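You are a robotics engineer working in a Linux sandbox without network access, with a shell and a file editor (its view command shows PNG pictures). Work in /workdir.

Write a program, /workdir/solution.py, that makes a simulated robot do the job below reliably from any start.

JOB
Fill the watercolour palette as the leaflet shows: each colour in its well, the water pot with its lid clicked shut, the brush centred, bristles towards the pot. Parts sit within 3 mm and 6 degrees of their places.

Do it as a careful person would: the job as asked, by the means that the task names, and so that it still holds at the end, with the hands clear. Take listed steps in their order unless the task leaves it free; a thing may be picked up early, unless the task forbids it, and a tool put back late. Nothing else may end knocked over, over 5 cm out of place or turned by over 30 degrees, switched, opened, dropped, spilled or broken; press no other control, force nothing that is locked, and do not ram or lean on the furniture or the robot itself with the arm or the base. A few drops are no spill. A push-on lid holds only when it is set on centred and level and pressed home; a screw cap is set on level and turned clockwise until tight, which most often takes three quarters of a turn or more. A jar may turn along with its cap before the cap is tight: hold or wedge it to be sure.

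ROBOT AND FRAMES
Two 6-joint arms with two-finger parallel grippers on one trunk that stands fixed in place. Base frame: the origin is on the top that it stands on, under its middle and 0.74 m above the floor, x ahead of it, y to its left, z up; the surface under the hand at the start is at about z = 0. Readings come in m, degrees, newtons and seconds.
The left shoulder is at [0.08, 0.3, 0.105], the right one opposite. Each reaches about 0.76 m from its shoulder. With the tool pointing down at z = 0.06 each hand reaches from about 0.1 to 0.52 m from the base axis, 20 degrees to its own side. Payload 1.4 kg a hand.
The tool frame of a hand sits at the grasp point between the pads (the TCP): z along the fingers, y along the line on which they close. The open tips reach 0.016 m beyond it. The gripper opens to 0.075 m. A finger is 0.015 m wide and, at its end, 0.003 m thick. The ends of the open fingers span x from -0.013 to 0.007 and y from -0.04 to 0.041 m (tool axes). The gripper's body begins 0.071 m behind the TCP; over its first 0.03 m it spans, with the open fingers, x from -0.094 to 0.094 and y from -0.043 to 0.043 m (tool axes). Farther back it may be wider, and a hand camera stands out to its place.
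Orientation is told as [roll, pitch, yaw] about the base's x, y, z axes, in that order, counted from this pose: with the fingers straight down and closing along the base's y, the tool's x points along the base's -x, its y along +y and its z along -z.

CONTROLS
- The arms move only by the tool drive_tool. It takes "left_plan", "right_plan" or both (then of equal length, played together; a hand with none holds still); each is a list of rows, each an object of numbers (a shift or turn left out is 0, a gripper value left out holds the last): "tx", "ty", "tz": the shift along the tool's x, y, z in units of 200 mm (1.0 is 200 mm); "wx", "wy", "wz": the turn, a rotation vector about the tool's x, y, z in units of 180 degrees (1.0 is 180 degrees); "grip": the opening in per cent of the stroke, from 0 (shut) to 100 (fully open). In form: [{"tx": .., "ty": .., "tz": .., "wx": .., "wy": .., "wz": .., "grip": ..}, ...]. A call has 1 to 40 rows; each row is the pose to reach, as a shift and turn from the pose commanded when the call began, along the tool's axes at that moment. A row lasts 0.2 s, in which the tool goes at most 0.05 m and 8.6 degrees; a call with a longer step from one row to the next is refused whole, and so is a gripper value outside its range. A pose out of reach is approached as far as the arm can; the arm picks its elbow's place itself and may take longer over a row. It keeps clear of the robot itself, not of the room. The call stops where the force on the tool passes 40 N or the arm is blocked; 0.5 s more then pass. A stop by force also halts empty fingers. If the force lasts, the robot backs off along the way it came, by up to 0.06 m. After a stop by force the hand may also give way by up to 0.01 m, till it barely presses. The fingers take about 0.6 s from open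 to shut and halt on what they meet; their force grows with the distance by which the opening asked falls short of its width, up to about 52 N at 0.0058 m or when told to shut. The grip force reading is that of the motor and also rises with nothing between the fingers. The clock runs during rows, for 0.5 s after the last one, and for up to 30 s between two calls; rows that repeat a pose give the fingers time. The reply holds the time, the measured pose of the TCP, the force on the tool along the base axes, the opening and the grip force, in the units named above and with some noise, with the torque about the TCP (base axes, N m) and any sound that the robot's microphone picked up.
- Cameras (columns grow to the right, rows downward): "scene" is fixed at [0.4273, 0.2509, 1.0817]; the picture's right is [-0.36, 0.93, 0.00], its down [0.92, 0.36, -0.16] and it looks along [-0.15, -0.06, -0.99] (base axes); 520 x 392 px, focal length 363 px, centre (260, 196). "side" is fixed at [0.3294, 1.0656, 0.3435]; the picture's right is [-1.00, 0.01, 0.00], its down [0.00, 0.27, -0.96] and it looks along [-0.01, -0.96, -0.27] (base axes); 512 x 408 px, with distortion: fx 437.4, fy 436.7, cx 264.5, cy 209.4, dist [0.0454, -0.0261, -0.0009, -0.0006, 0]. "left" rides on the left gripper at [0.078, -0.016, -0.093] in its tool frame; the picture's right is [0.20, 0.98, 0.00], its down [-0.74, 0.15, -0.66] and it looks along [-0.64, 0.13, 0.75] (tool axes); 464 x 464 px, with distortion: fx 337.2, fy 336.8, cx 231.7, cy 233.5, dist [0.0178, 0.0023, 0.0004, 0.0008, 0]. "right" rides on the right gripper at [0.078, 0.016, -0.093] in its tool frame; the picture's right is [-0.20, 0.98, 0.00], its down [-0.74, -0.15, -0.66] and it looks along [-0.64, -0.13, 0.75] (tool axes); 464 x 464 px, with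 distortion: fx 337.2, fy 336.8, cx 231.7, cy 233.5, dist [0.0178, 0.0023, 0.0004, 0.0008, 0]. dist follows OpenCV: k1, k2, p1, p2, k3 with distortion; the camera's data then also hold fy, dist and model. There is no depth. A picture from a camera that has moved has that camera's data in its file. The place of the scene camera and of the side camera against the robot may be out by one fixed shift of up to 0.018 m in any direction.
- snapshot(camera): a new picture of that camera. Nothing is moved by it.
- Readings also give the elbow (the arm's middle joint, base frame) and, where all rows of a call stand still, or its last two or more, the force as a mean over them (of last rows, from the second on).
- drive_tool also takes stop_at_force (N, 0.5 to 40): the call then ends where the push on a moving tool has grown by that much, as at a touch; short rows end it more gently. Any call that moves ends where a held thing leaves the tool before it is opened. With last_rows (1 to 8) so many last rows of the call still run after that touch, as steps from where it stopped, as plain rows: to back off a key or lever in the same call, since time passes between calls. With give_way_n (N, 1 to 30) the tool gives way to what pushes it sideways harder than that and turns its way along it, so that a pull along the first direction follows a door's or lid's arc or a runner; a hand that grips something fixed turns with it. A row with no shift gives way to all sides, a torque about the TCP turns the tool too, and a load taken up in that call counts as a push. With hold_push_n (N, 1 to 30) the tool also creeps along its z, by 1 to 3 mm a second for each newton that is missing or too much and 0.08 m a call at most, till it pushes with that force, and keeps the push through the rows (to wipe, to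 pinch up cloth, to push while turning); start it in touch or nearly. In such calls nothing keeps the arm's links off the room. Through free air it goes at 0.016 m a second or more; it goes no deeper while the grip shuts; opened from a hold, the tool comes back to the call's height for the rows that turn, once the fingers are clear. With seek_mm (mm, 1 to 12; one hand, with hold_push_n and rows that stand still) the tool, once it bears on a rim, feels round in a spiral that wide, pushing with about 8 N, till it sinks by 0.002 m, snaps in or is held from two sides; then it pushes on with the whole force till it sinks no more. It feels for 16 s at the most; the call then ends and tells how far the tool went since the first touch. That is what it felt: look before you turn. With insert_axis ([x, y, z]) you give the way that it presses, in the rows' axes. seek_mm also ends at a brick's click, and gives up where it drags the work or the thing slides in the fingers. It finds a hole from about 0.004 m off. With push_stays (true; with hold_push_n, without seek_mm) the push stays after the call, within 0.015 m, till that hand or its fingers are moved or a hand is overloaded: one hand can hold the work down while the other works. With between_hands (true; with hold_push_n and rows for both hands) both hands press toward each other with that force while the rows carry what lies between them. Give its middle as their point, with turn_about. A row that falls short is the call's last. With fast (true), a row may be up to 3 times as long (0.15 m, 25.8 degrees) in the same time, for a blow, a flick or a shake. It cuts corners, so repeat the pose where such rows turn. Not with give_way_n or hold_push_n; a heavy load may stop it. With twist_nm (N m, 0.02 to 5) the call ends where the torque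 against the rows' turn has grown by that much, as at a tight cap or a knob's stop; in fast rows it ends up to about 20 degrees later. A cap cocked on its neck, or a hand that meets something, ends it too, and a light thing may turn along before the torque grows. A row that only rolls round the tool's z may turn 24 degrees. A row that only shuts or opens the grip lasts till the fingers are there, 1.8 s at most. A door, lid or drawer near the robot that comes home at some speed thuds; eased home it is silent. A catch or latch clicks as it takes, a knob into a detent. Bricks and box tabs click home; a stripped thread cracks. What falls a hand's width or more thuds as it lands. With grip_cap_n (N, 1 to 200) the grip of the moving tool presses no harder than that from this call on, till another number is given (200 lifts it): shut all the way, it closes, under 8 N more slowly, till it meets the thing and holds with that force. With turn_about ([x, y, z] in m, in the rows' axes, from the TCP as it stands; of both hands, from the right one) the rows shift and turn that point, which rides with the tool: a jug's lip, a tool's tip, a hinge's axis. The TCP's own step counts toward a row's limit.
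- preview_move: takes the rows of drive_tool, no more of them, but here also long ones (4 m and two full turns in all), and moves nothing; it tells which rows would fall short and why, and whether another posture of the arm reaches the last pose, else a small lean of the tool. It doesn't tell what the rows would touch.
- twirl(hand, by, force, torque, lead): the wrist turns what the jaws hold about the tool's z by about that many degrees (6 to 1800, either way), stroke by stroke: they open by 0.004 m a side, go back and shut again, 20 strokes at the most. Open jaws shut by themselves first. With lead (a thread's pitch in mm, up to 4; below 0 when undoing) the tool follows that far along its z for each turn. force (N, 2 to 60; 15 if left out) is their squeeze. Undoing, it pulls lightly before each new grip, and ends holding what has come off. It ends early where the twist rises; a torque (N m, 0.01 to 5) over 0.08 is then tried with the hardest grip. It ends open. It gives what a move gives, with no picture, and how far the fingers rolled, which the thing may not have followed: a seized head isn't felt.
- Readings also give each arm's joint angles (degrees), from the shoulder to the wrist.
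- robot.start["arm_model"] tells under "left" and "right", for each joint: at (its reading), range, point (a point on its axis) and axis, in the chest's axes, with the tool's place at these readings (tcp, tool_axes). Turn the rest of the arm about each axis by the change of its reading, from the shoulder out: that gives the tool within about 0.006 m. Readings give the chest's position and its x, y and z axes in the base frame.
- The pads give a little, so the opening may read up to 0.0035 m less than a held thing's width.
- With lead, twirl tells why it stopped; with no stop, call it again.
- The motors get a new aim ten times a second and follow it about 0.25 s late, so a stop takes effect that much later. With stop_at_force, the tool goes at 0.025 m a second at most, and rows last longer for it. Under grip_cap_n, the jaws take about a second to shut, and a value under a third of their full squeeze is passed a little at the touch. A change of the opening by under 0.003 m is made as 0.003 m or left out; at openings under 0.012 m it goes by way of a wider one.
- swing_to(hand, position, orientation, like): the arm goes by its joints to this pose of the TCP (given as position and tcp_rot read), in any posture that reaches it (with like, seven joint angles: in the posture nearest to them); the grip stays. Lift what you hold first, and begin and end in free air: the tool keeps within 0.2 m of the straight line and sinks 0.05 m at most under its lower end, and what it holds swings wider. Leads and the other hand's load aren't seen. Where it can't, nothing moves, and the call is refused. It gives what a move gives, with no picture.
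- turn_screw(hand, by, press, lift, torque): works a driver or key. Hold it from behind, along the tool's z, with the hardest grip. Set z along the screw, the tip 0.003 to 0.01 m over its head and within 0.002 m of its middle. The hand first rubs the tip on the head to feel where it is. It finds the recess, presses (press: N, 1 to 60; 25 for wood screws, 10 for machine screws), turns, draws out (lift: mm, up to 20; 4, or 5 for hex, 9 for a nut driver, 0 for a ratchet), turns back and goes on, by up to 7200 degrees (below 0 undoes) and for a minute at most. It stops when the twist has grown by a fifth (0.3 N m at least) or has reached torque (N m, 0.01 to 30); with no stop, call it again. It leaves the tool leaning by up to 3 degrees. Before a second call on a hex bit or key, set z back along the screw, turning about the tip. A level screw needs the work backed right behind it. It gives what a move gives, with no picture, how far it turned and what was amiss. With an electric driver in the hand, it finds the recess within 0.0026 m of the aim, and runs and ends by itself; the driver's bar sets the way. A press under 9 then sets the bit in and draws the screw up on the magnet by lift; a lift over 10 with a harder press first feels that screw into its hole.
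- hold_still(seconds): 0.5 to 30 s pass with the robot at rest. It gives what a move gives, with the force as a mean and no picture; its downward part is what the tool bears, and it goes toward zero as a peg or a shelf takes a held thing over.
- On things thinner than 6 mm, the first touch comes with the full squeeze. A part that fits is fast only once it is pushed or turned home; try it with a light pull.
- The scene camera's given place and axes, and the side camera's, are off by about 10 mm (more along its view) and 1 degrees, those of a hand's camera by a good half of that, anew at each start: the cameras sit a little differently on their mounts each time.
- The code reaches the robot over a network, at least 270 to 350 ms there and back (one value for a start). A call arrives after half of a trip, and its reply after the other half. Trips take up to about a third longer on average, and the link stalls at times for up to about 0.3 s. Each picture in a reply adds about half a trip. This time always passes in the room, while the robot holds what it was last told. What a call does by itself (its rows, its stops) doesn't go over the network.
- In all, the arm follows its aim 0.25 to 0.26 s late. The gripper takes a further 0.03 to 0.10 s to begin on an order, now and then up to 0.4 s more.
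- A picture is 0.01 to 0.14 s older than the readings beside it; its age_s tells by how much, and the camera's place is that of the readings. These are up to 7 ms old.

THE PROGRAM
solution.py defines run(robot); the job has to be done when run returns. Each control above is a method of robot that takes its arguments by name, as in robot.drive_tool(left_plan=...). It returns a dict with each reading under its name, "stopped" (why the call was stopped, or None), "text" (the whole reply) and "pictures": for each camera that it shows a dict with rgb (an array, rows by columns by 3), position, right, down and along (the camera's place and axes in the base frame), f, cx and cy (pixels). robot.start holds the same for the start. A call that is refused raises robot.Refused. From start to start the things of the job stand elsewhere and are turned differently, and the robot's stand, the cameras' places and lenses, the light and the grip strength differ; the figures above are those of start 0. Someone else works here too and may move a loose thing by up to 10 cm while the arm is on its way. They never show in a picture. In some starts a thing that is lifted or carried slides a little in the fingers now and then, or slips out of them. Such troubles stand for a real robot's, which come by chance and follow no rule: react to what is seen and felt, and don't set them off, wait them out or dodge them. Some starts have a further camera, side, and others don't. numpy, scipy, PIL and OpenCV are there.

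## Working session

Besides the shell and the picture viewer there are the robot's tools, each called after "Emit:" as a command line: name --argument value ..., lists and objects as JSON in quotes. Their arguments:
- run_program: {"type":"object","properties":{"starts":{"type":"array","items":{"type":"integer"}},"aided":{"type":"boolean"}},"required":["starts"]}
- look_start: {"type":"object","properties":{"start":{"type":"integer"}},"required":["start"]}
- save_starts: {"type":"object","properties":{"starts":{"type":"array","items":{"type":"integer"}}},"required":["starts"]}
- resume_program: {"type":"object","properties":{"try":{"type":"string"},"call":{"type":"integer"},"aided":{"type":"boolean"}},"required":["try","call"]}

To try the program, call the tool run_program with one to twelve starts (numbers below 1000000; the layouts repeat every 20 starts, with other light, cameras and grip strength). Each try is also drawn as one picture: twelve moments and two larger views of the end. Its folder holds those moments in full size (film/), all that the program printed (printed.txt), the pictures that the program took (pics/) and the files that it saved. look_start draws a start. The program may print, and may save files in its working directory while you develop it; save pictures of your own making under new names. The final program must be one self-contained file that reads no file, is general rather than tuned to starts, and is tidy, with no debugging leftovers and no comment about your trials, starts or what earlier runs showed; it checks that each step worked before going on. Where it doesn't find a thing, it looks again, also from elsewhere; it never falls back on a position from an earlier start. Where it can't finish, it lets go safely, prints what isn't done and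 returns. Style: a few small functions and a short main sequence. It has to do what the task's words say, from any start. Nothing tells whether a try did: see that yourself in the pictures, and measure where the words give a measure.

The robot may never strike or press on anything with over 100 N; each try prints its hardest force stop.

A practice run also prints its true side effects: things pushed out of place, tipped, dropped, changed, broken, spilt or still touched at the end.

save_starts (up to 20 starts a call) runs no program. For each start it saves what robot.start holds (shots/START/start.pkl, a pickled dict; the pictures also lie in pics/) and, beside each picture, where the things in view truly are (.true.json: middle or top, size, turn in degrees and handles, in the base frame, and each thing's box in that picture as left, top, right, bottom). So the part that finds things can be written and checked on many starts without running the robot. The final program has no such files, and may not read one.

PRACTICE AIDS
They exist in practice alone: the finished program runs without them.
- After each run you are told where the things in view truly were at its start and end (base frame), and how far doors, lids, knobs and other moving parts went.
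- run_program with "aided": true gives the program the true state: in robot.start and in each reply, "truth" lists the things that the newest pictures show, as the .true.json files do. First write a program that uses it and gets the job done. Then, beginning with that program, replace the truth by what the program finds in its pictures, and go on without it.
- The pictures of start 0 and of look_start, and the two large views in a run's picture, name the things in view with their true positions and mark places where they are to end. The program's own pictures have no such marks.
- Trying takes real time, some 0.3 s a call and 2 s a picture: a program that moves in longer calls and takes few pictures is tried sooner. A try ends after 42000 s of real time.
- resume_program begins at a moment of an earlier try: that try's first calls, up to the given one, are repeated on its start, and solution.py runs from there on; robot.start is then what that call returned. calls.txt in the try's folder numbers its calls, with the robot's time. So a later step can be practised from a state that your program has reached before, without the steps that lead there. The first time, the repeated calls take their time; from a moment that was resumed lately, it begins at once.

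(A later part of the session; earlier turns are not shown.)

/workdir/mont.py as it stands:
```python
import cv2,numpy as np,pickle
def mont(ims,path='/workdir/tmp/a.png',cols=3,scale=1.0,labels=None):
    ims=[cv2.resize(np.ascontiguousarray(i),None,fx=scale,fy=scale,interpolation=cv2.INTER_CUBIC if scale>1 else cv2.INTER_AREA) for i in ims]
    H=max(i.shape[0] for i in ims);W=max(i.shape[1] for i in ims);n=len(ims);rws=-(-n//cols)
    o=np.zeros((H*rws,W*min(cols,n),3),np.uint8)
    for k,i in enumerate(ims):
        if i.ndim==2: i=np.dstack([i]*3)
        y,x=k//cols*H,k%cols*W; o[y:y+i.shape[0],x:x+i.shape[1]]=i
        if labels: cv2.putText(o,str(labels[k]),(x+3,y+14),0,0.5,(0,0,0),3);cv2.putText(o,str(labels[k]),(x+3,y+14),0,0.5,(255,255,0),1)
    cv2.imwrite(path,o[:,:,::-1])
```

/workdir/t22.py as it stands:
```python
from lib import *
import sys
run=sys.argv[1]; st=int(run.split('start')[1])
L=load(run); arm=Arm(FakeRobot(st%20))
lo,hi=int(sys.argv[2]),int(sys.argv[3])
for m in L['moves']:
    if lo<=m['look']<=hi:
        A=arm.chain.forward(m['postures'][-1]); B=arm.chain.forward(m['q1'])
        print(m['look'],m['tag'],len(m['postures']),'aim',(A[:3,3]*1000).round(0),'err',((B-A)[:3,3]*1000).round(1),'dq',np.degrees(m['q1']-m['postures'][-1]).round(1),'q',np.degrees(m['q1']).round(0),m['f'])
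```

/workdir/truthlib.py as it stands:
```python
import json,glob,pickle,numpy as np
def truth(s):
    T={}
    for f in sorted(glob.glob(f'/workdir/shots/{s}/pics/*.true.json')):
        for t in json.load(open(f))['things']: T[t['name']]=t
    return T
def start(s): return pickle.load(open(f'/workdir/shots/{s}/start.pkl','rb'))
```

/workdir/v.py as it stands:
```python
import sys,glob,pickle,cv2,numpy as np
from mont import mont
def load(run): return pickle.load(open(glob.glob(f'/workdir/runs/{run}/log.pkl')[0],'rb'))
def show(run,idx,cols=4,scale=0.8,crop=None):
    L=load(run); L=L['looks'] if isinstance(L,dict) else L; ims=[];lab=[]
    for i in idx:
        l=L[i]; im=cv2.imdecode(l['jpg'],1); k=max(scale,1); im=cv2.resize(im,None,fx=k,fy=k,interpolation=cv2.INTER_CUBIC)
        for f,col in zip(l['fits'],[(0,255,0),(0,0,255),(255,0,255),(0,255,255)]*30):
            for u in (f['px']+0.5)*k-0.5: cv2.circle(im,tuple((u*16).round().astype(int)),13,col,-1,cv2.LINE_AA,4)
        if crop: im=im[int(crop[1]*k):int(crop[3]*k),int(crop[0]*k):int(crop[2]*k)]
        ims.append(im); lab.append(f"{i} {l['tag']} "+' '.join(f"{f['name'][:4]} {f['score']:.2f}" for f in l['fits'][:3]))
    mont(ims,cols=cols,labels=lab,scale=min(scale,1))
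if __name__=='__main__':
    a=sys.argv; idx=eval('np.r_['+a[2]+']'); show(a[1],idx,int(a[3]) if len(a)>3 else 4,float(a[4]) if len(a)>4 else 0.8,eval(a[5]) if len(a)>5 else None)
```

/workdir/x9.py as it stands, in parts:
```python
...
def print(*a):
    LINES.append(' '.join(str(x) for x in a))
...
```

Emit:
run_program --starts '[1,2,4]' --aided true

```text
start 1: the program ran to its end; ended at 787 s after 319 calls; force stops 0; side effects: none; picture: runs/015_start1/film.png
truly, at the start (base frame, m): beech palette middle [0.393, 0.166, 0.028], turned -135.0 degrees; white watercolour pan middle [0.227, 0.028, 0.016], turned 139.0 degrees; yellow watercolour pan middle [0.604, 0.285, 0.016], turned 119.0 degrees; orange watercolour pan middle [0.185, -0.042, 0.016], turned -156.0 degrees; red watercolour pan middle [0.624, 0.357, 0.016], turned -60.0 degrees; pink watercolour pan middle [0.523, 0.454, 0.016], turned 114.0 degrees; purple watercolour pan middle [0.089, 0.169, 0.007], turned 45.0 degrees; blue watercolour pan middle [0.392, 0.393, 0.014], turned -3.0 degrees; green watercolour pan middle [0.119, 0.007, 0.016], turned -69.0 degrees; brown watercolour pan middle [0.587, 0.391, 0.016], turned 147.0 degrees; black watercolour pan middle [0.473, 0.1, 0.016], turned 94.0 degrees; steel water pot middle [0.304, -0.039, 0.027], turned -120.0 degrees; wash brush middle [0.307, 0.251, 0.022], turned -135.0 degrees; teal pot lid middle [0.263, -0.1, 0.015], turned -137.0 degrees; watercolour board middle [0.379, 0.18, 0.009], turned -135.0 degrees; watercolour palette leaflet middle [0.56, -0.009, 0.133], turned -134.0 degrees
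truly, at the end (base frame, m): beech palette middle [0.393, 0.166, 0.028], turned -135.0 degrees; white watercolour pan middle [0.227, 0.028, 0.016], turned 139.0 degrees; yellow watercolour pan middle [0.604, 0.285, 0.016], turned 119.0 degrees; orange watercolour pan middle [0.185, -0.042, 0.016], turned -156.0 degrees; red watercolour pan middle [0.624, 0.357, 0.016], turned -60.0 degrees; pink watercolour pan middle [0.523, 0.454, 0.016], turned 114.0 degrees; purple watercolour pan middle [0.089, 0.169, 0.007], turned 45.0 degrees; blue watercolour pan middle [0.391, 0.394, 0.013], turned -4.0 degrees; green watercolour pan middle [0.12, 0.007, 0.016], turned -69.0 degrees; brown watercolour pan middle [0.588, 0.392, 0.016], turned 147.0 degrees; black watercolour pan middle [0.473, 0.1, 0.016], turned 94.0 degrees; steel water pot middle [0.341, 0.088, 0.037], turned -98.0 degrees; wash brush middle [0.307, 0.251, 0.022], turned -135.0 degrees; teal pot lid middle [0.337, 0.087, 0.061], turned 19.0 degrees; watercolour board middle [0.379, 0.18, 0.009], turned -135.0 degrees; watercolour palette leaflet middle [0.56, -0.009, 0.133], turned -134.0 degrees
RESULT old lid [ 0.4 -0.9  1. ] 0 pot [ 0.4 -0.9 -0. ] 0 F [0.6, 0.2, -1.2]
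RESULT A lid [-1.  -0.9  1. ] 0 pot [-1.  -0.9 -0. ] 0 F [0.7, -0.3, -0.6]
RESULT B lid [-1.  -0.9  1. ] 0 pot [-1.  -0.9 -0. ] 0 F [-3.5, 2.0, -2.3]
RESULT C lid [ 1.1 -1.6  1. ] 0 pot [ 0.4 -0.9 -0. ] 0 F [-3.6, 2.9, -2.9]
RESULT A lid [-1.  -0.9  1. ] 0 pot [-1.  -0.9 -0. ] 0 F [-0.3, 0.5, -1.0]
RESULT B lid [-1.  -0.9  1. ] 0 pot [-1.  -0.9 -0. ] 0 F [3.8, -2.5, 0.4]
RESULT C lid [ 80.3 -10.1 -37. ] 180 pot [-1.  -0.9 -0. ] 0 F [-0.4, -0.4, 0.3]
TROUBLE the lid is not where it was
RESULT A lid [3.3 4.7 9. ] 180 pot [-1.  -0.9 -0. ] 0 F [-1.4, 0.8, -1.3]
RESULT B lid [-0.3  2.6  9. ] 180 pot [-1.  -0.9 -0. ] 0 F [-0.8, -0.4, -0.4]
RESULT C lid [ 2.6 -3.   9. ] 180 pot [-1.  -0.9 -0. ] 0 F [-1.3, 0.9, -1.4] 1097.1352467536926

start 2: the program ran to its end; ended at 253 s after 76 calls; force stops 0; side effects: none; picture: runs/015_start2/film.png
truly, at the start (base frame, m): beech palette middle [0.388, 0.172, 0.028], turned -135.0 degrees; white watercolour pan middle [0.256, 0.062, 0.016], turned 83.0 degrees; yellow watercolour pan middle [0.632, 0.379, 0.016], turned -17.0 degrees; orange watercolour pan middle [0.266, -0.058, 0.016], turned -174.0 degrees; red watercolour pan middle [0.511, 0.303, 0.016], turned -6.0 degrees; pink watercolour pan middle [0.312, 0.412, 0.007], turned 26.0 degrees; purple watercolour pan middle [0.114, -0.006, 0.016], turned 29.0 degrees; blue watercolour pan middle [0.536, 0.451, 0.016], turned 44.0 degrees; green watercolour pan middle [0.13, 0.063, 0.016], turned -136.0 degrees; brown watercolour pan middle [0.559, 0.387, 0.016], turned 136.0 degrees; black watercolour pan middle [0.611, 0.24, 0.016], turned -138.0 degrees; steel water pot middle [0.301, -0.009, 0.027], turned -135.0 degrees; wash brush middle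 [0.301, 0.256, 0.022], turned -135.0 degrees; teal pot lid middle [0.236, -0.125, 0.013], turned 114.0 degrees; watercolour palette leaflet middle [0.539, -0.022, 0.133], turned -136.0 degrees
truly, at the end (base frame, m): beech palette middle [0.388, 0.172, 0.028], turned -135.0 degrees; white watercolour pan middle [0.256, 0.062, 0.016], turned 83.0 degrees; yellow watercolour pan middle [0.632, 0.379, 0.016], turned -17.0 degrees; orange watercolour pan middle [0.266, -0.058, 0.016], turned -174.0 degrees; red watercolour pan middle [0.511, 0.303, 0.016], turned -6.0 degrees; pink watercolour pan middle [0.312, 0.412, 0.007], turned 26.0 degrees; purple watercolour pan middle [0.114, -0.006, 0.016], turned 29.0 degrees; blue watercolour pan middle [0.536, 0.451, 0.016], turned 44.0 degrees; green watercolour pan middle [0.13, 0.063, 0.016], turned -136.0 degrees; brown watercolour pan middle [0.559, 0.387, 0.016], turned 136.0 degrees; black watercolour pan middle [0.611, 0.24, 0.016], turned -138.0 degrees; steel water pot middle [0.337, 0.093, 0.037], turned -123.0 degrees; wash brush middle [0.301, 0.256, 0.022], turned -135.0 degrees; teal pot lid middle [0.173, -0.191, 0.006], turned 90.0 degrees; lay figure leaflet middle [0.053, -0.016, -0.197], turned -135.0 degrees; watercolour palette leaflet middle [0.539, -0.022, 0.133], turned -136.0 degrees
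TROUBLE the lid is not where it was
TROUBLE there is no clear way for the arm
TROUBLE there is no clear way for the arm
TROUBLE there is no clear way for the arm
TROUBLE there is no clear way for the arm
TROUBLE there is no clear way for the arm
TROUBLE there is no clear way for the arm
TROUBLE there is no clear way for the arm
TROUBLE there is no clear way for the arm
TROUBLE there is no clear way for the arm
Traceback (most recent call last):
  File "solution.py", line 1401, in run
    print('press',press_home(b,lid),state(b))
                  ~~~~~~~~~~^^^^^^^
  File "solution.py", line 1252, in press_home
    arm.lean_on(T, TIP, force)
    ~~~~~~~~~~~^^^^^^^^^^^^^^^
  File "solution.py", line 487, in lean_on
    self.play(self.spaced([beyond], 3 * MM) + [beyond] * 3, slack=np.inf)
    ~~~~~~~~~^^^^^^^^^^^^^^^^^^^^^^^^^^^^^^^^^^^^^^^^^^^^^^^^^^^^^^^^^^^^
  File "solution.py", line 1354, in play
    q0=arm.angles; a0=arm.chain.inverse(arm.aim); ok=_play(arm,postures,*a,**k)
                                                     ~~~~~^^^^^^^^^^^^^^^^^^^^^
  File "solution.py", line 446, in play
    raise Trouble(self.reply['stopped'] or 'the arm did not get where it was sent')
<run_path>.Trouble: stopped in row 8 (left hand): the arm was blocked (hand on something outside); the commanded pose is now the measured one
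 373.32845544815063

start 4: the program ran to its end; ended at 732 s after 301 calls; force stops 0; side effects: none; picture: runs/015_start4/film.png
truly, at the start (base frame, m): beech palette middle [0.362, 0.126, 0.028], turned -136.0 degrees; white watercolour pan middle [0.223, -0.013, 0.016], turned 130.0 degrees; yellow watercolour pan middle [0.638, 0.313, 0.016], turned 86.0 degrees; orange watercolour pan middle [0.135, -0.075, 0.012], turned -72.0 degrees; red watercolour pan middle [0.489, 0.251, 0.016], turned 124.0 degrees; pink watercolour pan middle [0.433, 0.409, 0.016], turned 145.0 degrees; purple watercolour pan middle [0.153, 0.032, 0.016], turned -36.0 degrees; blue watercolour pan middle [0.381, 0.371, 0.016], turned 74.0 degrees; green watercolour pan middle [0.096, 0.079, 0.016], turned -138.0 degrees; brown watercolour pan middle [0.571, 0.391, 0.016], turned 50.0 degrees; black watercolour pan middle [0.556, 0.298, 0.016], turned 156.0 degrees; steel water pot middle [0.272, -0.045, 0.027], turned 63.0 degrees; wash brush middle [0.288, 0.247, 0.022], turned -135.0 degrees; teal pot lid middle [0.234, -0.134, 0.013], turned 7.0 degrees; watercolour board middle [0.361, 0.177, 0.009], turned -135.0 degrees; watercolour palette leaflet middle [0.529, -0.038, 0.133], turned -135.0 degrees
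truly, at the end (base frame, m): beech palette middle [0.362, 0.126, 0.028], turned -136.0 degrees; white watercolour pan middle [0.223, -0.013, 0.016], turned 130.0 degrees; yellow watercolour pan middle [0.638, 0.313, 0.016], turned 86.0 degrees; orange watercolour pan middle [0.136, -0.076, 0.012], turned -70.0 degrees; red watercolour pan middle [0.489, 0.251, 0.016], turned 124.0 degrees; pink watercolour pan middle [0.433, 0.409, 0.016], turned 145.0 degrees; blue watercolour pan middle [0.381, 0.371, 0.016], turned 74.0 degrees; green watercolour pan middle [0.096, 0.079, 0.016], turned -138.0 degrees; brown watercolour pan middle [0.571, 0.391, 0.016], turned 50.0 degrees; black watercolour pan middle [0.556, 0.298, 0.016], turned 156.0 degrees; steel water pot middle [0.308, 0.048, 0.037], turned 101.0 degrees; wash brush middle [0.288, 0.247, 0.022], turned -135.0 degrees; teal pot lid middle [0.308, 0.048, 0.052], turned 62.0 degrees; watercolour board middle [0.361, 0.177, 0.009], turned -135.0 degrees; watercolour palette leaflet middle [0.529, -0.038, 0.133], turned -135.0 degrees
RESULT old lid [0.8 0.  1. ] 0 pot [0.8 0.  0. ] 0 F [0.1, 0.4, -1.1]
RESULT A lid [0.8 0.  1. ] 0 pot [0.8 0.  0. ] 0 F [-0.1, 0.5, -0.2]
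RESULT B lid [ 1.5 -0.7  1. ] 0 pot [ 1.5 -0.7  0. ] 0 F [-4.1, 2.9, -2.2]
RESULT C lid [0.8 0.  1. ] 0 pot [0.8 0.  0. ] 0 F [-1.1, 0.9, -1.0]
RESULT A lid [0.1 0.7 1. ] 0 pot [0.1 0.7 0. ] 0 F [-0.8, -0.5, -0.8]
RESULT B lid [0.8 0.  1. ] 0 pot [0.8 0.  0. ] 0 F [1.2, -0.3, -0.3]
RESULT C lid [ 4.4 -3.5  5. ] 19 pot [-0.6 -0.   0. ] 0 F [-3.8, 5.1, -1.9]
RESULT A lid [ 0.1 -0.7  1. ] 0 pot [-0.6 -0.   0. ] 0 F [-0.1, 0.7, -0.9]
RESULT B lid [-0.6 -0.   1. ] 0 pot [-0.6 -0.   0. ] 0 F [-1.0, 1.0, -1.8]
RESULT C lid [ 0.1 -0.7  1. ] 0 pot [ 0.8 -1.4  0. ] 0 F [4.1, -4.0, 0.4] 982.5984098911285
```

```bash
cd /workdir && grep -v '^   #' runs/015_start1/log.txt | cut -c1-200 | sed -n '14,100p'; echo; cut -c1-200 runs/015_start2/log.txt | sed -n '15,60p'; tail -3 runs/015_start4/log.txt | cut -c1-1500
```

```text
leaflet 0.9300952673853499
stock {'white pan': 3.6, 'yellow pan': 4.1, 'orange pan': 3.7, 'red pan': 4.0, 'pink pan': 3.4, 'purple pan': 5.0, 'blue pan': 3.8, 'green pan': 4.4, 'brown pan': 5.0, 'black pan': 4.6, 'water pot': 3
take water pot 0.1
way in 0.0
home? water pot [-0.1  0.1 -0.9  0.3 -0.2  1.8]
POT (array([ 0.4, -0.9, -0. ]), 0, 36.0) 314.5193021297455
take lid 0.4
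TRIAL old side [-0.7  0.7  0. ] off [ 0. -0.  0.] closing [-1.  -0.1  0. ]
  seen [-3.1  2.7 18.7] want [-2.8  2.8 17.8] lid [-3.1  1.2 20. ] 7 pot [ 0.4 -0.9 -0. ] 0 F [-3.2, 1.6, -1.4]
  want [-2.8  2.8  8.8] think [-3.3  3.3  9.5] lid [-2.4  1.9 11. ] 7 pot [ 0.4 -0.9 -0. ] 0 F [-4.7, 2.0, -0.5]
  want [ 2.9 -2.9  8.8] think [1.7 0.4 8.8] lid [-0.3 -1.6 10. ] 6 pot [ 1.1 -1.6 -0. ] 0 F [5.3, -1.8, 1.8]
  want [ 3.5 -3.5  3. ] think [1.6 0.2 3.7] lid [ 1.1 -1.6  5. ] 2 pot [ 1.1 -1.6 -0. ] 0 F [5.8, -4.2, 0.7]
  want [ 0.4 -0.4  0. ] think [0.6 0.6 2.4] lid [ 1.1 -1.6  4. ] 1 pot [ 0.4 -0.9 -0. ] 0 F [0.7, -0.2, 0.5]
RESULT old lid [ 0.4 -0.9  1. ] 0 pot [ 0.4 -0.9 -0. ] 0 F [0.6, 0.2, -1.2]
home? lid [-0.1  0.5 -0.  -1.2 -0.4  1.2]
HOME True
take lid 0.1
TRIAL A side [ 0.7 -0.7 -0. ] off [-0.  0.  0.] closing [-1.  -0.1  0. ]
  seen [ 3.8 -3.9 16.9] want [ 4.1 -4.1 18.7] lid [ 6.1 -6.6 20. ] 12 pot [-0.3 -1.6 -0. ] 0 F [0.8, 0.0, -0.1]
  want [ 4.1 -4.1  5.7] think [ 3.4 -4.5  5.4] lid [ 6.1 -6.6  9. ] 12 pot [-0.3 -1.6 -0. ] 0 F [0.4, -0.2, 1.3]
  want [-0.2  0.2  5.7] think [-0.9 -0.3  6.5] lid [ 2.6 -3.  10. ] 12 pot [-0.3 -1.6 -0. ] 0 F [-1.3, 0.9, -0.7]
  want [-1.   1.   0.9] think [-2.   0.6  4.7] lid [ 1.1 -1.6  9. ] 5 pot [-1.  -0.9 -0. ] 0 F [-1.6, 1.2, 1.3]
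  want [-0.7  0.7 -3. ] think [-3.5  1.3  4.5] lid [-0.3 -1.6  9. ] 1 pot [-1.  -0.9 -0. ] 1 F [-0.4, -0.5, 3.4]
  want [ 0.  0. -3.] think [-1.8  1.4  4.6] lid [-0.3 -1.6  8. ] 2 pot [-1.  -0.9 -0. ] 1 F [1.2, -0.1, 5.4]
RESULT A lid [-1.  -0.9  1. ] 0 pot [-1.  -0.9 -0. ] 0 F [0.7, -0.3, -0.6]
home? lid [-1.2 -0.7 -0.2 -1.2 -0.3 -0.3]
HOME True
take lid 0.1
TRIAL B side [1. 0. 0.] off [-0.  0.  0.] closing [-1.  -0.1  0. ]
  seen [ 6.9 -0.3 17.4] want [ 5.8  0.  18.7] lid [ 7.5 -2.3 19. ] 12 pot [-1.  -0.9 -0. ] 0 F [-0.5, 0.0, 0.3]
  want [5.8 0.  5.7] think [ 5.  -0.1  6.2] lid [ 6.8 -1.6  8. ] 12 pot [-1.  -0.9 -0. ] 0 F [0.5, -1.0, 2.6]
  want [-3.2  0.   5.7] think [-1.5  0.4  7.1] lid [ 0.4 -0.9  8. ] 12 pot [-1.  -0.9 -0. ] 0 F [0.4, -1.1, 0.0]
  want [-4.4  0.   0.9] think [-2.1  0.9  1. ] lid [-1.  -0.9  3. ] 5 pot [-1.  -0.9 -0. ] 0 F [-3.1, 2.7, -0.5]
  want [-2.  0. -3.] think [-2.1  0.2 -0.4] lid [-1.  -0.9  2. ] 2 pot [-1.  -0.9 -0. ] 0 F [-2.3, 1.2, 1.6]
  want [ 0.  0. -3.] think [-0.5  1.2 -0.7] lid [-1.  -0.9  1. ] 1 pot [-1.  -0.9 -0. ] 0 F [1.6, -0.5, 3.1]
RESULT B lid [-1.  -0.9  1. ] 0 pot [-1.  -0.9 -0. ] 0 F [-3.5, 2.0, -2.3]
home? lid [-1.5 -0.8 -0.2 -1.1 -0.6 -1.5]
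HOME True
take lid 0.1
TRIAL C side [-0.7  0.7  0. ] off [0. 0. 0.] closing [-1.  -0.1  0. ]
  seen [-3.   3.2 17.6] want [-2.8  2.8 16.8] lid [-3.1  1.2 19. ] 7 pot [-1.  -0.9 -0. ] 0 F [-4.3, 3.5, -0.7]
  want [-2.8  2.8  3.8] think [-2.5  2.4  5. ] lid [-2.4  0.5  7. ] 7 pot [-1.  -0.9 -0. ] 0 F [0.6, 0.2, 1.1]
  want [ 0.8 -0.8  2.8] think [-0.1  0.2  3.5] lid [-0.3 -1.6  5. ] 7 pot [-0.3 -1.6 -0. ] 0 F [1.4, -0.2, -0.7]
  want [ 1.4 -1.4 -2. ] think [ 0.   0.2 -0.2] lid [ 0.4 -2.3  2. ] 1 pot [ 0.4 -0.9 -0. ] 0 F [2.2, -0.9, 0.9]
  want [ 0.  0. -3.] think [-0.5  0.1 -0.7] lid [ 0.4 -2.3  2. ] 1 pot [-0.3 -1.6 -0. ] 0 F [0.1, 0.6, 1.1]
RESULT C lid [ 1.1 -1.6  1. ] 0 pot [ 0.4 -0.9 -0. ] 0 F [-3.6, 2.9, -2.9]
home? lid [ 0.1  0.2 -0.2 -1.1 -0.3 -0.5]
HOME True
take lid 0.1
TRIAL A side [0.7 0.7 0. ] off [-1.   0.7  0. ] closing [-1.  -0.1 -0. ]
  seen [ 3.5  4.6 17.8] want [ 3.1  4.8 18.7] lid [ 5.4  2.6 21. ] 11 pot [-1.  -0.9 -0. ] 0 F [-4.1, 3.5, -1.6]
  want [3.1 4.8 5.7] think [3.6 3.7 6.4] lid [ 5.4  1.2 10. ] 12 pot [-1.  -0.9 -0. ] 0 F [1.1, -1.8, 1.7]
  want [-1.1  0.5  5.7] think [0.4 1.9 6.6] lid [ 2.6 -0.2 10. ] 11 pot [-1.  -0.9 -0. ] 0 F [1.1, -1.9, 1.0]
  want [-2.  -0.3  0.9] think [-1.   1.   4.9] lid [ 1.1 -1.6  9. ] 4 pot [-1.  -0.9 -0. ] 0 F [1.3, -1.5, 2.1]
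  want [-1.7 -0.  -3. ] think [-1.8  0.3  4.3] lid [-0.3 -1.6  9. ] 2 pot [-1.  -0.9 -0. ] 1 F [0.6, -1.9, 3.2]
  want [-1.   0.7 -3. ] think [-1.6  0.2  4.2] lid [ 0.4 -2.3  9. ] 2 pot [-1.  -0.9 -0. ] 1 F [3.3, -2.7, 5.1]
RESULT A lid [-1.  -0.9  1. ] 0 pot [-1.  -0.9 -0. ] 0 F [-0.3, 0.5, -1.0]
home? lid [-1.2 -0.4 -0.1 -1.3 -0.2 -0.7]
HOME True
take lid 0.1
TRIAL B side [ 0.7 -0.7  0. ] off [ 0.3 -1.2  0. ] closing [-1.  -0.1  0. ]
  seen [ 4.6 -4.3 19.2] want [ 4.3 -5.2 18.7] lid [ 5.4 -5.9 20. ] 13 pot [-1.  -0.9 -0. ] 0 F [1.1, 0.4, -0.8]
  want [ 4.3 -5.2  5.7] think [ 4.2 -4.3  6.1] lid [ 5.4 -7.3  8. ] 13 pot [-1.  -0.9 -0. ] 0 F [-0.4, -0.1, 0.9]
  want [-2.   1.1  5.7] think [-2.   0.7  6.8] lid [-0.3 -1.6  8. ] 12 pot [-1.  -0.9 -0. ] 0 F [-1.7, 1.5, -0.6]
  want [-2.9  2.   0.9] think [-2.3  1.8  1.8] lid [-1.  -0.9  3. ] 5 pot [-0.3 -0.2 -0. ] 0 F [-1.3, 1.1, -0.4]
  want [-1.1  0.2 -3. ] think [-1.5  1.   0. ] lid [-1.  -0.9  2. ] 1 pot [-1.  -0.9 -0. ] 0 F [-1.9, 1.4, -0.4]
  want [ 0.3 -1.2 -3. ] think [0.  1.3 0.1] lid [-1.  -0.9  2. ] 1 pot [-1.  -0.9 -0. ] 0 F [2.2, -1.0, 2.2]
RESULT B lid [-1.  -0.9  1. ] 0 pot [-1.  -0.9 -0. ] 0 F [3.8, -2.5, 0.4]
home? lid [-1.1 -0.5 -0.1 -0.9 -0.5  0.2]
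HOME True
take lid 0.1
TRIAL C side [1. 0. 0.] off [0.3 1.2 0. ] closing [-1.  -0.1  0. ]
  seen [ 4.   1.4 16.3] want [ 4.2  1.2 16.8] lid [ 5.4 -0.2 19. ] 7 pot [-1.  -0.9 -0. ] 0 F [1.4, -0.7, 0.7]
  want [4.2 1.2 3.8] think [4.9 0.6 5.6] lid [ 5.4 -1.6  8. ] 7 pot [-1.  -0.9 -0. ] 0 F [-3.1, 3.7, -0.9]
  want [-0.8  1.2  2.8] think [2.1 0.7 5. ] lid [ 4.7 -0.9  8. ] 7 pot [-1.  -0.9 -0. ] 0 F [-1.8, 0.2, 1.9]
  want [-1.7  1.2 -2. ] think [0.7 1.  5.6] lid [ 3.3 -0.9  9. ] 0 pot [-1.  -0.9 -0. ] 0 F [-0.3, -0.6, 5.0]
  want [ 0.3  1.2 -3. ] think [1.3 1.  5.5] lid [ 3.3 -0.9  9. ] 0 pot [-1.  -0.9 -0. ] 0 F [3.0, -2.6, 7.0]
RESULT C lid [ 80.3 -10.1 -37. ] 180 pot [-1.  -0.9 -0. ] 0 F [-0.4, -0.4, 0.3]
TROUBLE the lid is not where it was
refound 0.568233829234209
take lid 23.1
TRIAL A side [0.7 0.7 0. ] off [1.  0.7 0. ] closing [-1.  -0.1  0. ]
  seen [ 5.2  1.7 19.2] want [ 5.   4.8 18.7] lid [ 5.4  4.  18. ] 168 pot [-1.  -0.9 -0. ] 0 F [0.7, -1.3, 0.6]
  want [5.  4.8 5.7] think [ 4.9  6.2 11.2] lid [ 6.1  4.7 12. ] 169 pot [-0.3 -0.2  1. ] 2 F [0.5, -1.3, 5.1]
  want [0.8 0.5 5.7] think [ 3.9  5.2 11.4] lid [ 5.4  4.  12. ] 170 pot [-1.  -0.9 -0. ] 0 F [1.1, -2.6, 2.6]
  want [-0.  -0.3  0.9] think [3.1 5.3 9. ] lid [ 4.   5.5 10. ] 176 pot [-1.  -0.9 -0. ] 0 F [0.6, -1.1, 3.9]
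  want [ 0.3 -0.  -3. ] think [2.3 5.3 8. ] lid [4.  5.5 9. ] 180 pot [-1.  -0.9 -0. ] 0 F [2.4, -4.7, 5.2]

stock {'white pan': 4.1, 'yellow pan': 5.0, 'orange pan': 2.6, 'red pan': 3.2, 'pink pan': 3.5, 'purple pan': 7.2, 'blue pan': 4.9, 'green pan': 3.4, 'brown pan': 3.5, 'black pan': 5.1, 'water pot': 5
take water pot 0.1
   #18 check_loose water pot 0.76 [ 0.5 -0.3  0.1  0.1  0.2  2.2]  
   #19 check_loose water pot 0.75 [-1.1  0.1  0.7 -0.1 -0.3  1.8]  
   #20 check_loose water pot 0.73 [ 0.4 -0.2  0.1  0.1 -0.2  3.5]  
   #21 check_held water pot 0.69 [ 0.6 -0.8  0.8 -0.1 -0.4 -0.4]  
way in 0.0
   #22 check_held water pot 0.72 [-0.  -0.  -0.   0.  -0.1 -0.5]  
   #22 check_palette palette 0.89 [ 0.4 -1.   1.4  0.1 -0.4  0.1]  
   #23 check_held water pot 0.69 [-0.1  0.  -0.1 -0.1  0.2 -0.4] in palette [ 0.1  0.7 14.9]
   #23 check_palette palette 0.88 [ 0.7  0.5 -0.3  0.   0.  -0. ]  
   #24 check_held water pot 0.68 [-0.   0.  -0.   0.   0.1 -0.3] in palette [-0.1 -0.1 15.8]
   #24 check_palette palette 0.88 [ 0.1 -0.  -0.2  0.  -0.  -0. ]  
   #25 check_held water pot 0.67 [ 0.  -0.1  0.1 -0.  -0.1 -0.5] in palette [-0.3  0.2 17. ]
   #25 check_palette palette 0.87 [-0.3  0.1  0.1  0.  -0.   0. ]  
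   #26 check_palette palette 0.83 [ 0.4  0.1  0.6  0.   0.1 -0.1]  
   #26 check_loose water pot 0.67 [-0.6  0.3 -0.7 -0.  -0.   0.3] in palette [-0.7 -0.1 -0.7]
home? water pot [-0.6  0.3 -0.7 -0.  -0.   0.3]
POT (array([-0.3, -0.2, -0. ]), 0, 12.0) 212.88873767852783
take lid 4.3
   #27 check_loose lid 0.11 [  6.4 -10.6  13.5   3.2  21.7  -5.8]  
TROUBLE the lid is not where it was
refound 0.8054339023726999
take lid 4.8
TROUBLE there is no clear way for the arm
take lid 4.8
TROUBLE there is no clear way for the arm
take lid 4.8
TROUBLE there is no clear way for the arm
take lid 4.8
TROUBLE there is no clear way for the arm
take lid 4.8
TROUBLE there is no clear way for the arm
take lid 4.8
TROUBLE there is no clear way for the arm
take lid 4.8
TROUBLE there is no clear way for the arm
take lid 4.8
TROUBLE there is no clear way for the arm
take lid 4.8
TROUBLE there is no clear way for the arm
   #29 check_loose lid 0.55 [-0.3 -1.3  0.8 -0.3  0.2  2.8]  
press 8 [0.2, -0.8, 8.7] 
press 13 [0.0, -1.5, 13.3] 
press 18 [-0.8, 1.6, 16.7] 
press 23 [-0.6, 1.9, 22.0] 
press 23 [1.0, -0.5, 19.4] snap
press True lid [ 0.8 -1.4  0. ] 0 pot [ 0.8 -1.4  0. ] 0 F [2.6, -1.8, -0.1]
{'stopped': None, 'text': "t: 731.5\nleft_position: [0.3105, 0.0525, 0.1403]\nleft_tcp_rot: [-0.8, 0.9, -45.0]\nleft_ft_force: [-1.6, 1.6, -2.7]\nleft_moment: [-0.01, -0.03, -0.01]\nleft_opening: 0.0004\nleft_gripper_force: 0.1\nleft_joint angles: [44.4, 30.0, 0.0, 63.1, 87.8, 89.2, -0.7]\nleft_elbow: [0.1689, 0.1941, 0.3341]\nleft hand out of reach, approached as far as the arm can: row 1 (row 1: joint 4 at its end (1 is at the shoulder); short by 0.014 m and 0.0 degrees)\nright_position: [0.2402, -0.4799, 0.1401]\nright_tcp_rot: [-0.1, -5.1, -44.8]\nright_ft_force: [0.5, -0.2, -0.6]\nright_moment: [-0.02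, 0.0, 0.0]\nright_opening: 0.0752\nright_gripper_force: 0.0\nright_joint angles: [-44.9, 1.1, 0.0, 99.4, 74.4, 90.1, -0.1]\nright_elbow: [0.078, -0.318, 0.369]\nleft joints allow a turn about the tool's z of: [120.0, -120.0]\nchest position: [0.0001, -0.0002, 0.1049]\nchest axes: [[1.0, 0.0, 0.0], [0.0, 1.0, 0.0], [0.0, 0.0, 1.0]]", 't': 731.5}
```

```bash
cd /workdir && grep -v '^   #' runs/015_start4/log.txt | cut -c1-160 | grep -E 'TRIAL|seen|RESULT|home\?|press'; python3 v.py 015_start2 -6:0 3 0.9
```

```text
home? water pot [ 0.1 -0.4 -0.5 -0.3  0.1  0.3]
TRIAL old side [-0.7 -0.7  0. ] off [-0. -0.  0.] closing [-1.  0. -0.]
  seen [-3.2 -3.4 16.9] want [-2.8 -2.8 17.8] lid [-3.4 -4.3 17. ] 7 pot [ 0.1 -0.7  0. ] 0 F [0.3, -0.6, 0.6]
RESULT old lid [0.8 0.  1. ] 0 pot [0.8 0.  0. ] 0 F [0.1, 0.4, -1.1]
home? lid [-1.  -1.9  0.3 -0.5  0.4 -1.3]
TRIAL A side [-0. -1. -0.] off [ 0. -0.  0.] closing [-1.  0.  0.]
  seen [ 0.3 -5.6 18.7] want [ 0.  -5.8 18.7] lid [ 0.2 -6.4 20. ] 13 pot [0.8 0.  0. ] 0 F [-1.0, 0.3, -1.3]
RESULT A lid [0.8 0.  1. ] 0 pot [0.8 0.  0. ] 0 F [-0.1, 0.5, -0.2]
home? lid [-0.7 -0.8  0.6  2.1 -1.3 -0.3]
TRIAL B side [-1.  0.  0.] off [-0.  0.  0.] closing [-1. -0.  0.]
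  seen [-5.4 -0.8 18.4] want [-5.8  0.  18.7] lid [-5.5 -2.2 19. ] 12 pot [0.8 0.  0. ] 0 F [-0.4, -1.1, -0.5]
RESULT B lid [ 1.5 -0.7  1. ] 0 pot [ 1.5 -0.7  0. ] 0 F [-4.1, 2.9, -2.2]
home? lid [-0.9 -0.4  0.6  2.1 -0.8 -0.2]
TRIAL C side [-0. -1.  0.] off [ 0. -0.  0.] closing [-1.  0.  0.]
  seen [ 0.7 -3.1 15.8] want [ 0.  -3.9 16.8] lid [ 0.9 -4.2 17. ] 8 pot [ 1.5 -0.7  0. ] 0 F [0.1, -0.6, -1.2]
RESULT C lid [0.8 0.  1. ] 0 pot [0.8 0.  0. ] 0 F [-1.1, 0.9, -1.0]
home? lid [-0.2 -1.3  0.5  2.  -1.5  0.1]
TRIAL A side [-0. -1.  0.] off [-1.   0.7  0. ] closing [-1. -0.  0.]
  seen [-0.3 -4.4 19.1] want [-1.  -5.  18.7] lid [ 0.2 -5.  20. ] 14 pot [0.8 0.  0. ] 0 F [2.3, -2.3, 0.9]
RESULT A lid [0.1 0.7 1. ] 0 pot [0.1 0.7 0. ] 0 F [-0.8, -0.5, -0.8]
home? lid [ 0.5 -1.3  0.5  1.5 -0.9 -0.4]
TRIAL B side [-0. -1. -0.] off [1.2 0.3 0. ] closing [-1.  0.  0.]
  seen [ 2.4 -6.  18.2] want [ 1.2 -5.4 18.7] lid [ 2.3 -7.  19. ] 12 pot [0.1 0.7 0. ] 0 F [-1.3, 0.9, -1.2]
RESULT B lid [0.8 0.  1. ] 0 pot [0.8 0.  0. ] 0 F [1.2, -0.3, -0.3]
home? lid [-0.5 -1.1  0.4  1.6 -0.9  1.8]
TRIAL C side [1. 0. 0.] off [1.  0.7 0. ] closing [-1. -0.  0.]
  seen [ 6.1  0.9 16.7] want [ 4.9  0.7 16.8] lid [ 6.5  0.1 18. ] 8 pot [0.8 0.  0. ] 0 F [-0.4, 0.4, -1.8]
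RESULT C lid [ 4.4 -3.5  5. ] 19 pot [-0.6 -0.   0. ] 0 F [-3.8, 5.1, -1.9]
home? lid [ -3.5   1.    2.1  -9.7 -17.3   0.3]
TRIAL A side [-0. -1.  0.] off [-1.1  0.4  0. ] closing [-1. -0. -0.]
  seen [-1.5 -5.2 18.4] want [-1.1 -5.4 18.7] lid [-1.2 -6.4 19. ] 13 pot [ 0.1 -0.7  0. ] 0 F [0.3, -0.7, -0.1]
RESULT A lid [ 0.1 -0.7  1. ] 0 pot [-0.6 -0.   0. ] 0 F [-0.1, 0.7, -0.9]
home? lid [ 0.4 -0.7  0.5  1.9 -1.4  0.2]
TRIAL B side [ 0.7 -0.7  0. ] off [-1.2  0.2  0. ] closing [-1.  0.  0.]
  seen [ 3.1 -4.5 17.8] want [ 2.9 -3.9 18.7] lid [ 3.7 -5.6 19. ] 13 pot [0.8 0.  0. ] 0 F [-0.8, 1.6, -0.5]
RESULT B lid [-0.6 -0.   1. ] 0 pot [-0.6 -0.   0. ] 0 F [-1.0, 1.0, -1.8]
home? lid [ 0.7 -0.7  0.6  1.9 -0.8 -1.7]
TRIAL C side [1. 0. 0.] off [-0.8 -0.9  0. ] closing [-1.  0.  0.]
  seen [ 3.5 -1.6 15.9] want [ 3.1 -0.9 16.8] lid [ 3.7 -2.8 17. ] 7 pot [0.8 0.  0. ] 0 F [-2.0, 1.6, -1.1]
RESULT C lid [ 0.1 -0.7  1. ] 0 pot [ 0.8 -1.4  0. ] 0 F [4.1, -4.0, 0.4]
home? lid [-0.2 -0.2  0.6  1.8 -1.1 -0.1]
press 8 [-1.2, 0.5, 6.5] 
press 13 [0.9, -0.9, 11.4] 
press 18 [0.7, -1.1, 14.9] 
press 23 [1.0, -0.5, 19.4] snap
press True lid [ 0.8 -1.4  0. ] 0 pot [ 0.8 -1.4  0. ] 0 F [2.6, -1.8, -0.1]
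```

View /workdir/tmp/a.png

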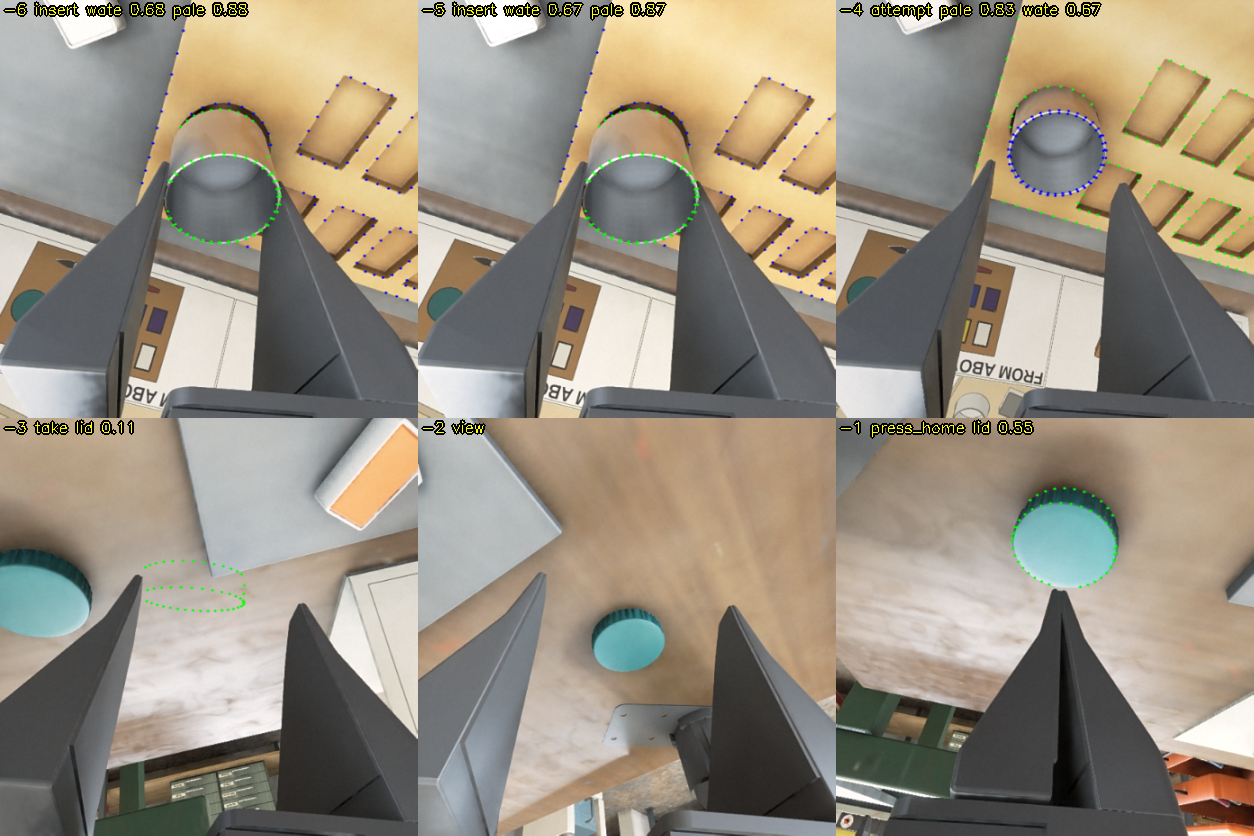

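```bash
cd /workdir && python3 t22.py 015_start2 30 31 | cut -c1-170; python3 t22.py 015_start4 100 300 | grep lean_on | cut -c1-170; python3 - <<'EOF'
from v import *
L=load('015_start1')['looks']
print([(i,l['tag']) for i,l in enumerate(L) if l['tag']=='view'][-3:])
EOF
grep -n -A6 'RESULT C lid . 80' runs/015_start1/log.txt | cut -c1-120
```

```text
30 settle 17 aim [ 167. -192.   42.] err [-0.   0.1 -1.2] dq [-0.   0.1  0.1 -0.1 -0.1  0. ] q [75. 48. 55. 60. 88. 30.] [-0.4, 0.8, -0.2]
30 lean_on 17 aim [ 165. -178.    5.] err [  1.5 -12.9  31. ] dq [ 0.  -2.9 -1.3 -0.7 -0.5  0.1] q [75. 48. 56. 59. 88. 30.] [0.2, -0.8, 8.7]
30 lean_on 11 aim [ 163. -168.  -14.] err [  2.8 -22.6  48.8] dq [ 0.  -4.6 -2.2 -1.2 -1.   0.2] q [75. 49. 56. 59. 88. 30.] [0.0, -1.5, 13.3]
30 lean_on 11 aim [ 161. -157.  -32.] err [  3.7 -33.6  65.9] dq [ 0.1 -6.1 -3.4 -1.5 -1.6  0.3] q [75. 49. 56. 59. 88. 30.] [-0.8, 1.6, 16.7]
30 lean_on 11 aim [ 159. -145.  -50.] err [  6.  -45.1  82.1] dq [-0.  -7.5 -4.8 -1.6 -2.2  0.3] q [75. 49. 56. 59. 87. 30.] [-0.6, 1.9, 22.0]
30 lean_on 10 aim [ 157. -133.  -66.] err [  6.9 -56.   95.4] dq [ 0.  -9.3 -5.1 -2.5 -2.7  0.4] q [75. 49. 56. 59. 87. 30.] [-0.3, 0.4, 25.4]
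109 lean_on 11 aim [309.  53.  64.] err [ 0.1 -0.4 13.9] dq [-0.  -1.8 -0.7  1.  -0.1 -0. ] q [44. 30. 78. 74. 89. -1.] [-1.2, 0.5, 6.5]
109 lean_on 7 aim [308.  54.  54.] err [ 1.2 -1.3 22.9] dq [-0.  -3.  -1.2  1.4 -0.1 -0.1] q [44. 30. 78. 74. 89. -1.] [0.9, -0.9, 11.4]
109 lean_on 7 aim [307.  56.  44.] err [ 1.6 -2.7 32.6] dq [ 0.1 -4.1 -2.   2.3 -0.1  0. ] q [45. 30. 78. 74. 89. -1.] [0.7, -1.1, 14.9]
109 lean_on 7 aim [306.  57.  34.] err [ 3.7 -4.3 41. ] dq [-0.  -4.8 -3.1  3.2 -0.2 -0.1] q [44. 31. 78. 75. 89. -1.] [1.0, -0.5, 19.4]
109 lean_on 19 aim [311.  52.  80.] err [-1.5  1.5 -2.5] dq [-0.1  0.2  0.5  0.  -0.2 -0.2] q [44. 30. 78. 74. 89. -1.] [0.9, -0.8, 0.4]
[(26, 'view'), (27, 'view'), (89, 'view')]
175:RESULT C lid [ 80.3 -10.1 -37. ] 180 pot [-1.  -0.9 -0. ] 0 F [-0.4, -0.4, 0.3]
176-   #88 check_palette palette 0.85 [-0.7  0.6 -1.2  0.2  0.2 -0.1]  
177-   #88 check_loose lid 0.41 [  2.4  -2.6  -5.8 -28.7  13.7  -3.2] in palette [-1.1 -3.4 -5.7]
178-TROUBLE the lid is not where it was
179-refound 0.568233829234209
180-take lid 23.1
181-   #90 check_loose lid 0.61 [ 0.8  2.8  0.5 13.4 10.2 -8. ]  
```

```bash
cd /workdir && python3 - <<'EOF'
from v import *
L=load('015_start1')['looks']
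ims=[]
for i in (89,90,93,94,97,87):
    im=cv2.imdecode(L[i]['jpg'],1); ims.append(cv2.resize(im[80:300,120:340],None,fx=1.9,fy=1.9,interpolation=cv2.INTER_CUBIC))
mont(ims,cols=3,labels=list('abcdef'),scale=1)
EOF
```

```text
(no output)
```

View /workdir/tmp/a.png

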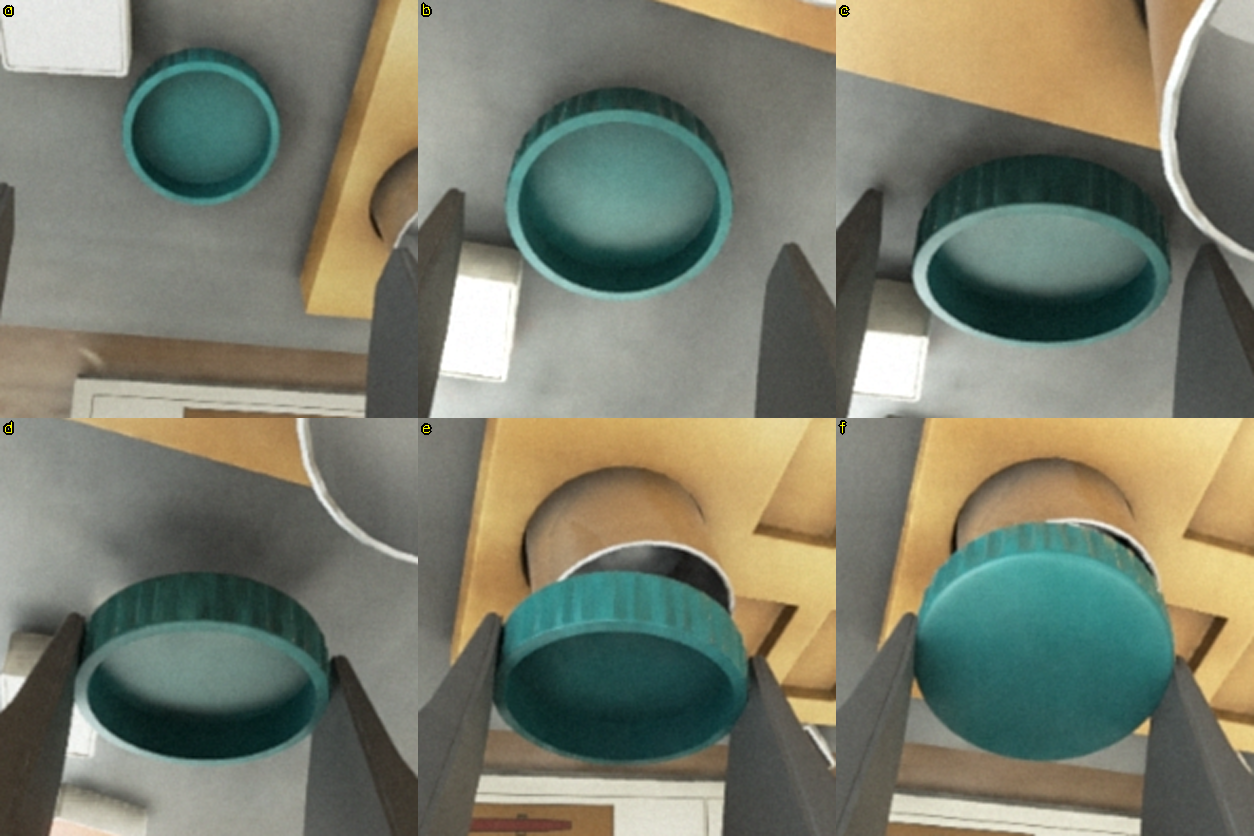

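```bash
cd /workdir && python3 - <<'EOF'
from v import *
from truthlib import truth
L=load('014_start1')['looks']
print([truth(n)['wash brush']['tilt'] for n in range(20)], truth(1)['wash brush'], L[-1]['truth']['wash brush'])
for i in range(141,len(L)): print(i,L[i]['tag'],L[i]['truth']['wash brush']['tilt'],L[i]['truth']['wash brush']['centre'],L[i]['truth']['wash brush']['foot_top_z'])
ims=[]
for i in (141,144,148,149,150,137):
    im=cv2.imdecode(L[i]['jpg'],1); ims.append(im)
mont(ims,cols=3,labels=list('abcdef'),scale=0.9)
EOF
```

```text
[9, 9, 9, 9, 9, 9, 9, 9, 9, 9, 9, 9, 9, 9, 9, 9, 9, 9, 9, 9] {'name': 'wash brush', 'centre': [0.307, 0.251, 0.022], 'size': [0.173, 0.012, 0.012], 'yaw': -135.0, 'tilt': 9, 'foot_top_z': [0.016, 0.029], 'box': [242, 210, 257, 242]} {'name': 'wash brush', 'centre': [0.353, 0.205, 0.04], 'size': [0.173, 0.012, 0.012], 'yaw': -135.0, 'tilt': 9, 'foot_top_z': [0.034, 0.047]}
141 take 9 [0.307, 0.251, 0.022] [0.016, 0.029]
142 take 9 [0.307, 0.251, 0.022] [0.016, 0.029]
143 take 9 [0.307, 0.251, 0.022] [0.016, 0.029]
144 take 9 [0.306, 0.251, 0.044] [0.037, 0.051]
145 insert 10 [0.354, 0.206, 0.089] [0.08, 0.098]
146 insert 9 [0.353, 0.205, 0.056] [0.046, 0.066]
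147 insert 9 [0.354, 0.206, 0.059] [0.048, 0.07]
148 insert 9 [0.354, 0.205, 0.058] [0.047, 0.07]
149 attempt 9 [0.353, 0.205, 0.04] [0.034, 0.047]
150 view 9 [0.353, 0.205, 0.04] [0.034, 0.047]
```

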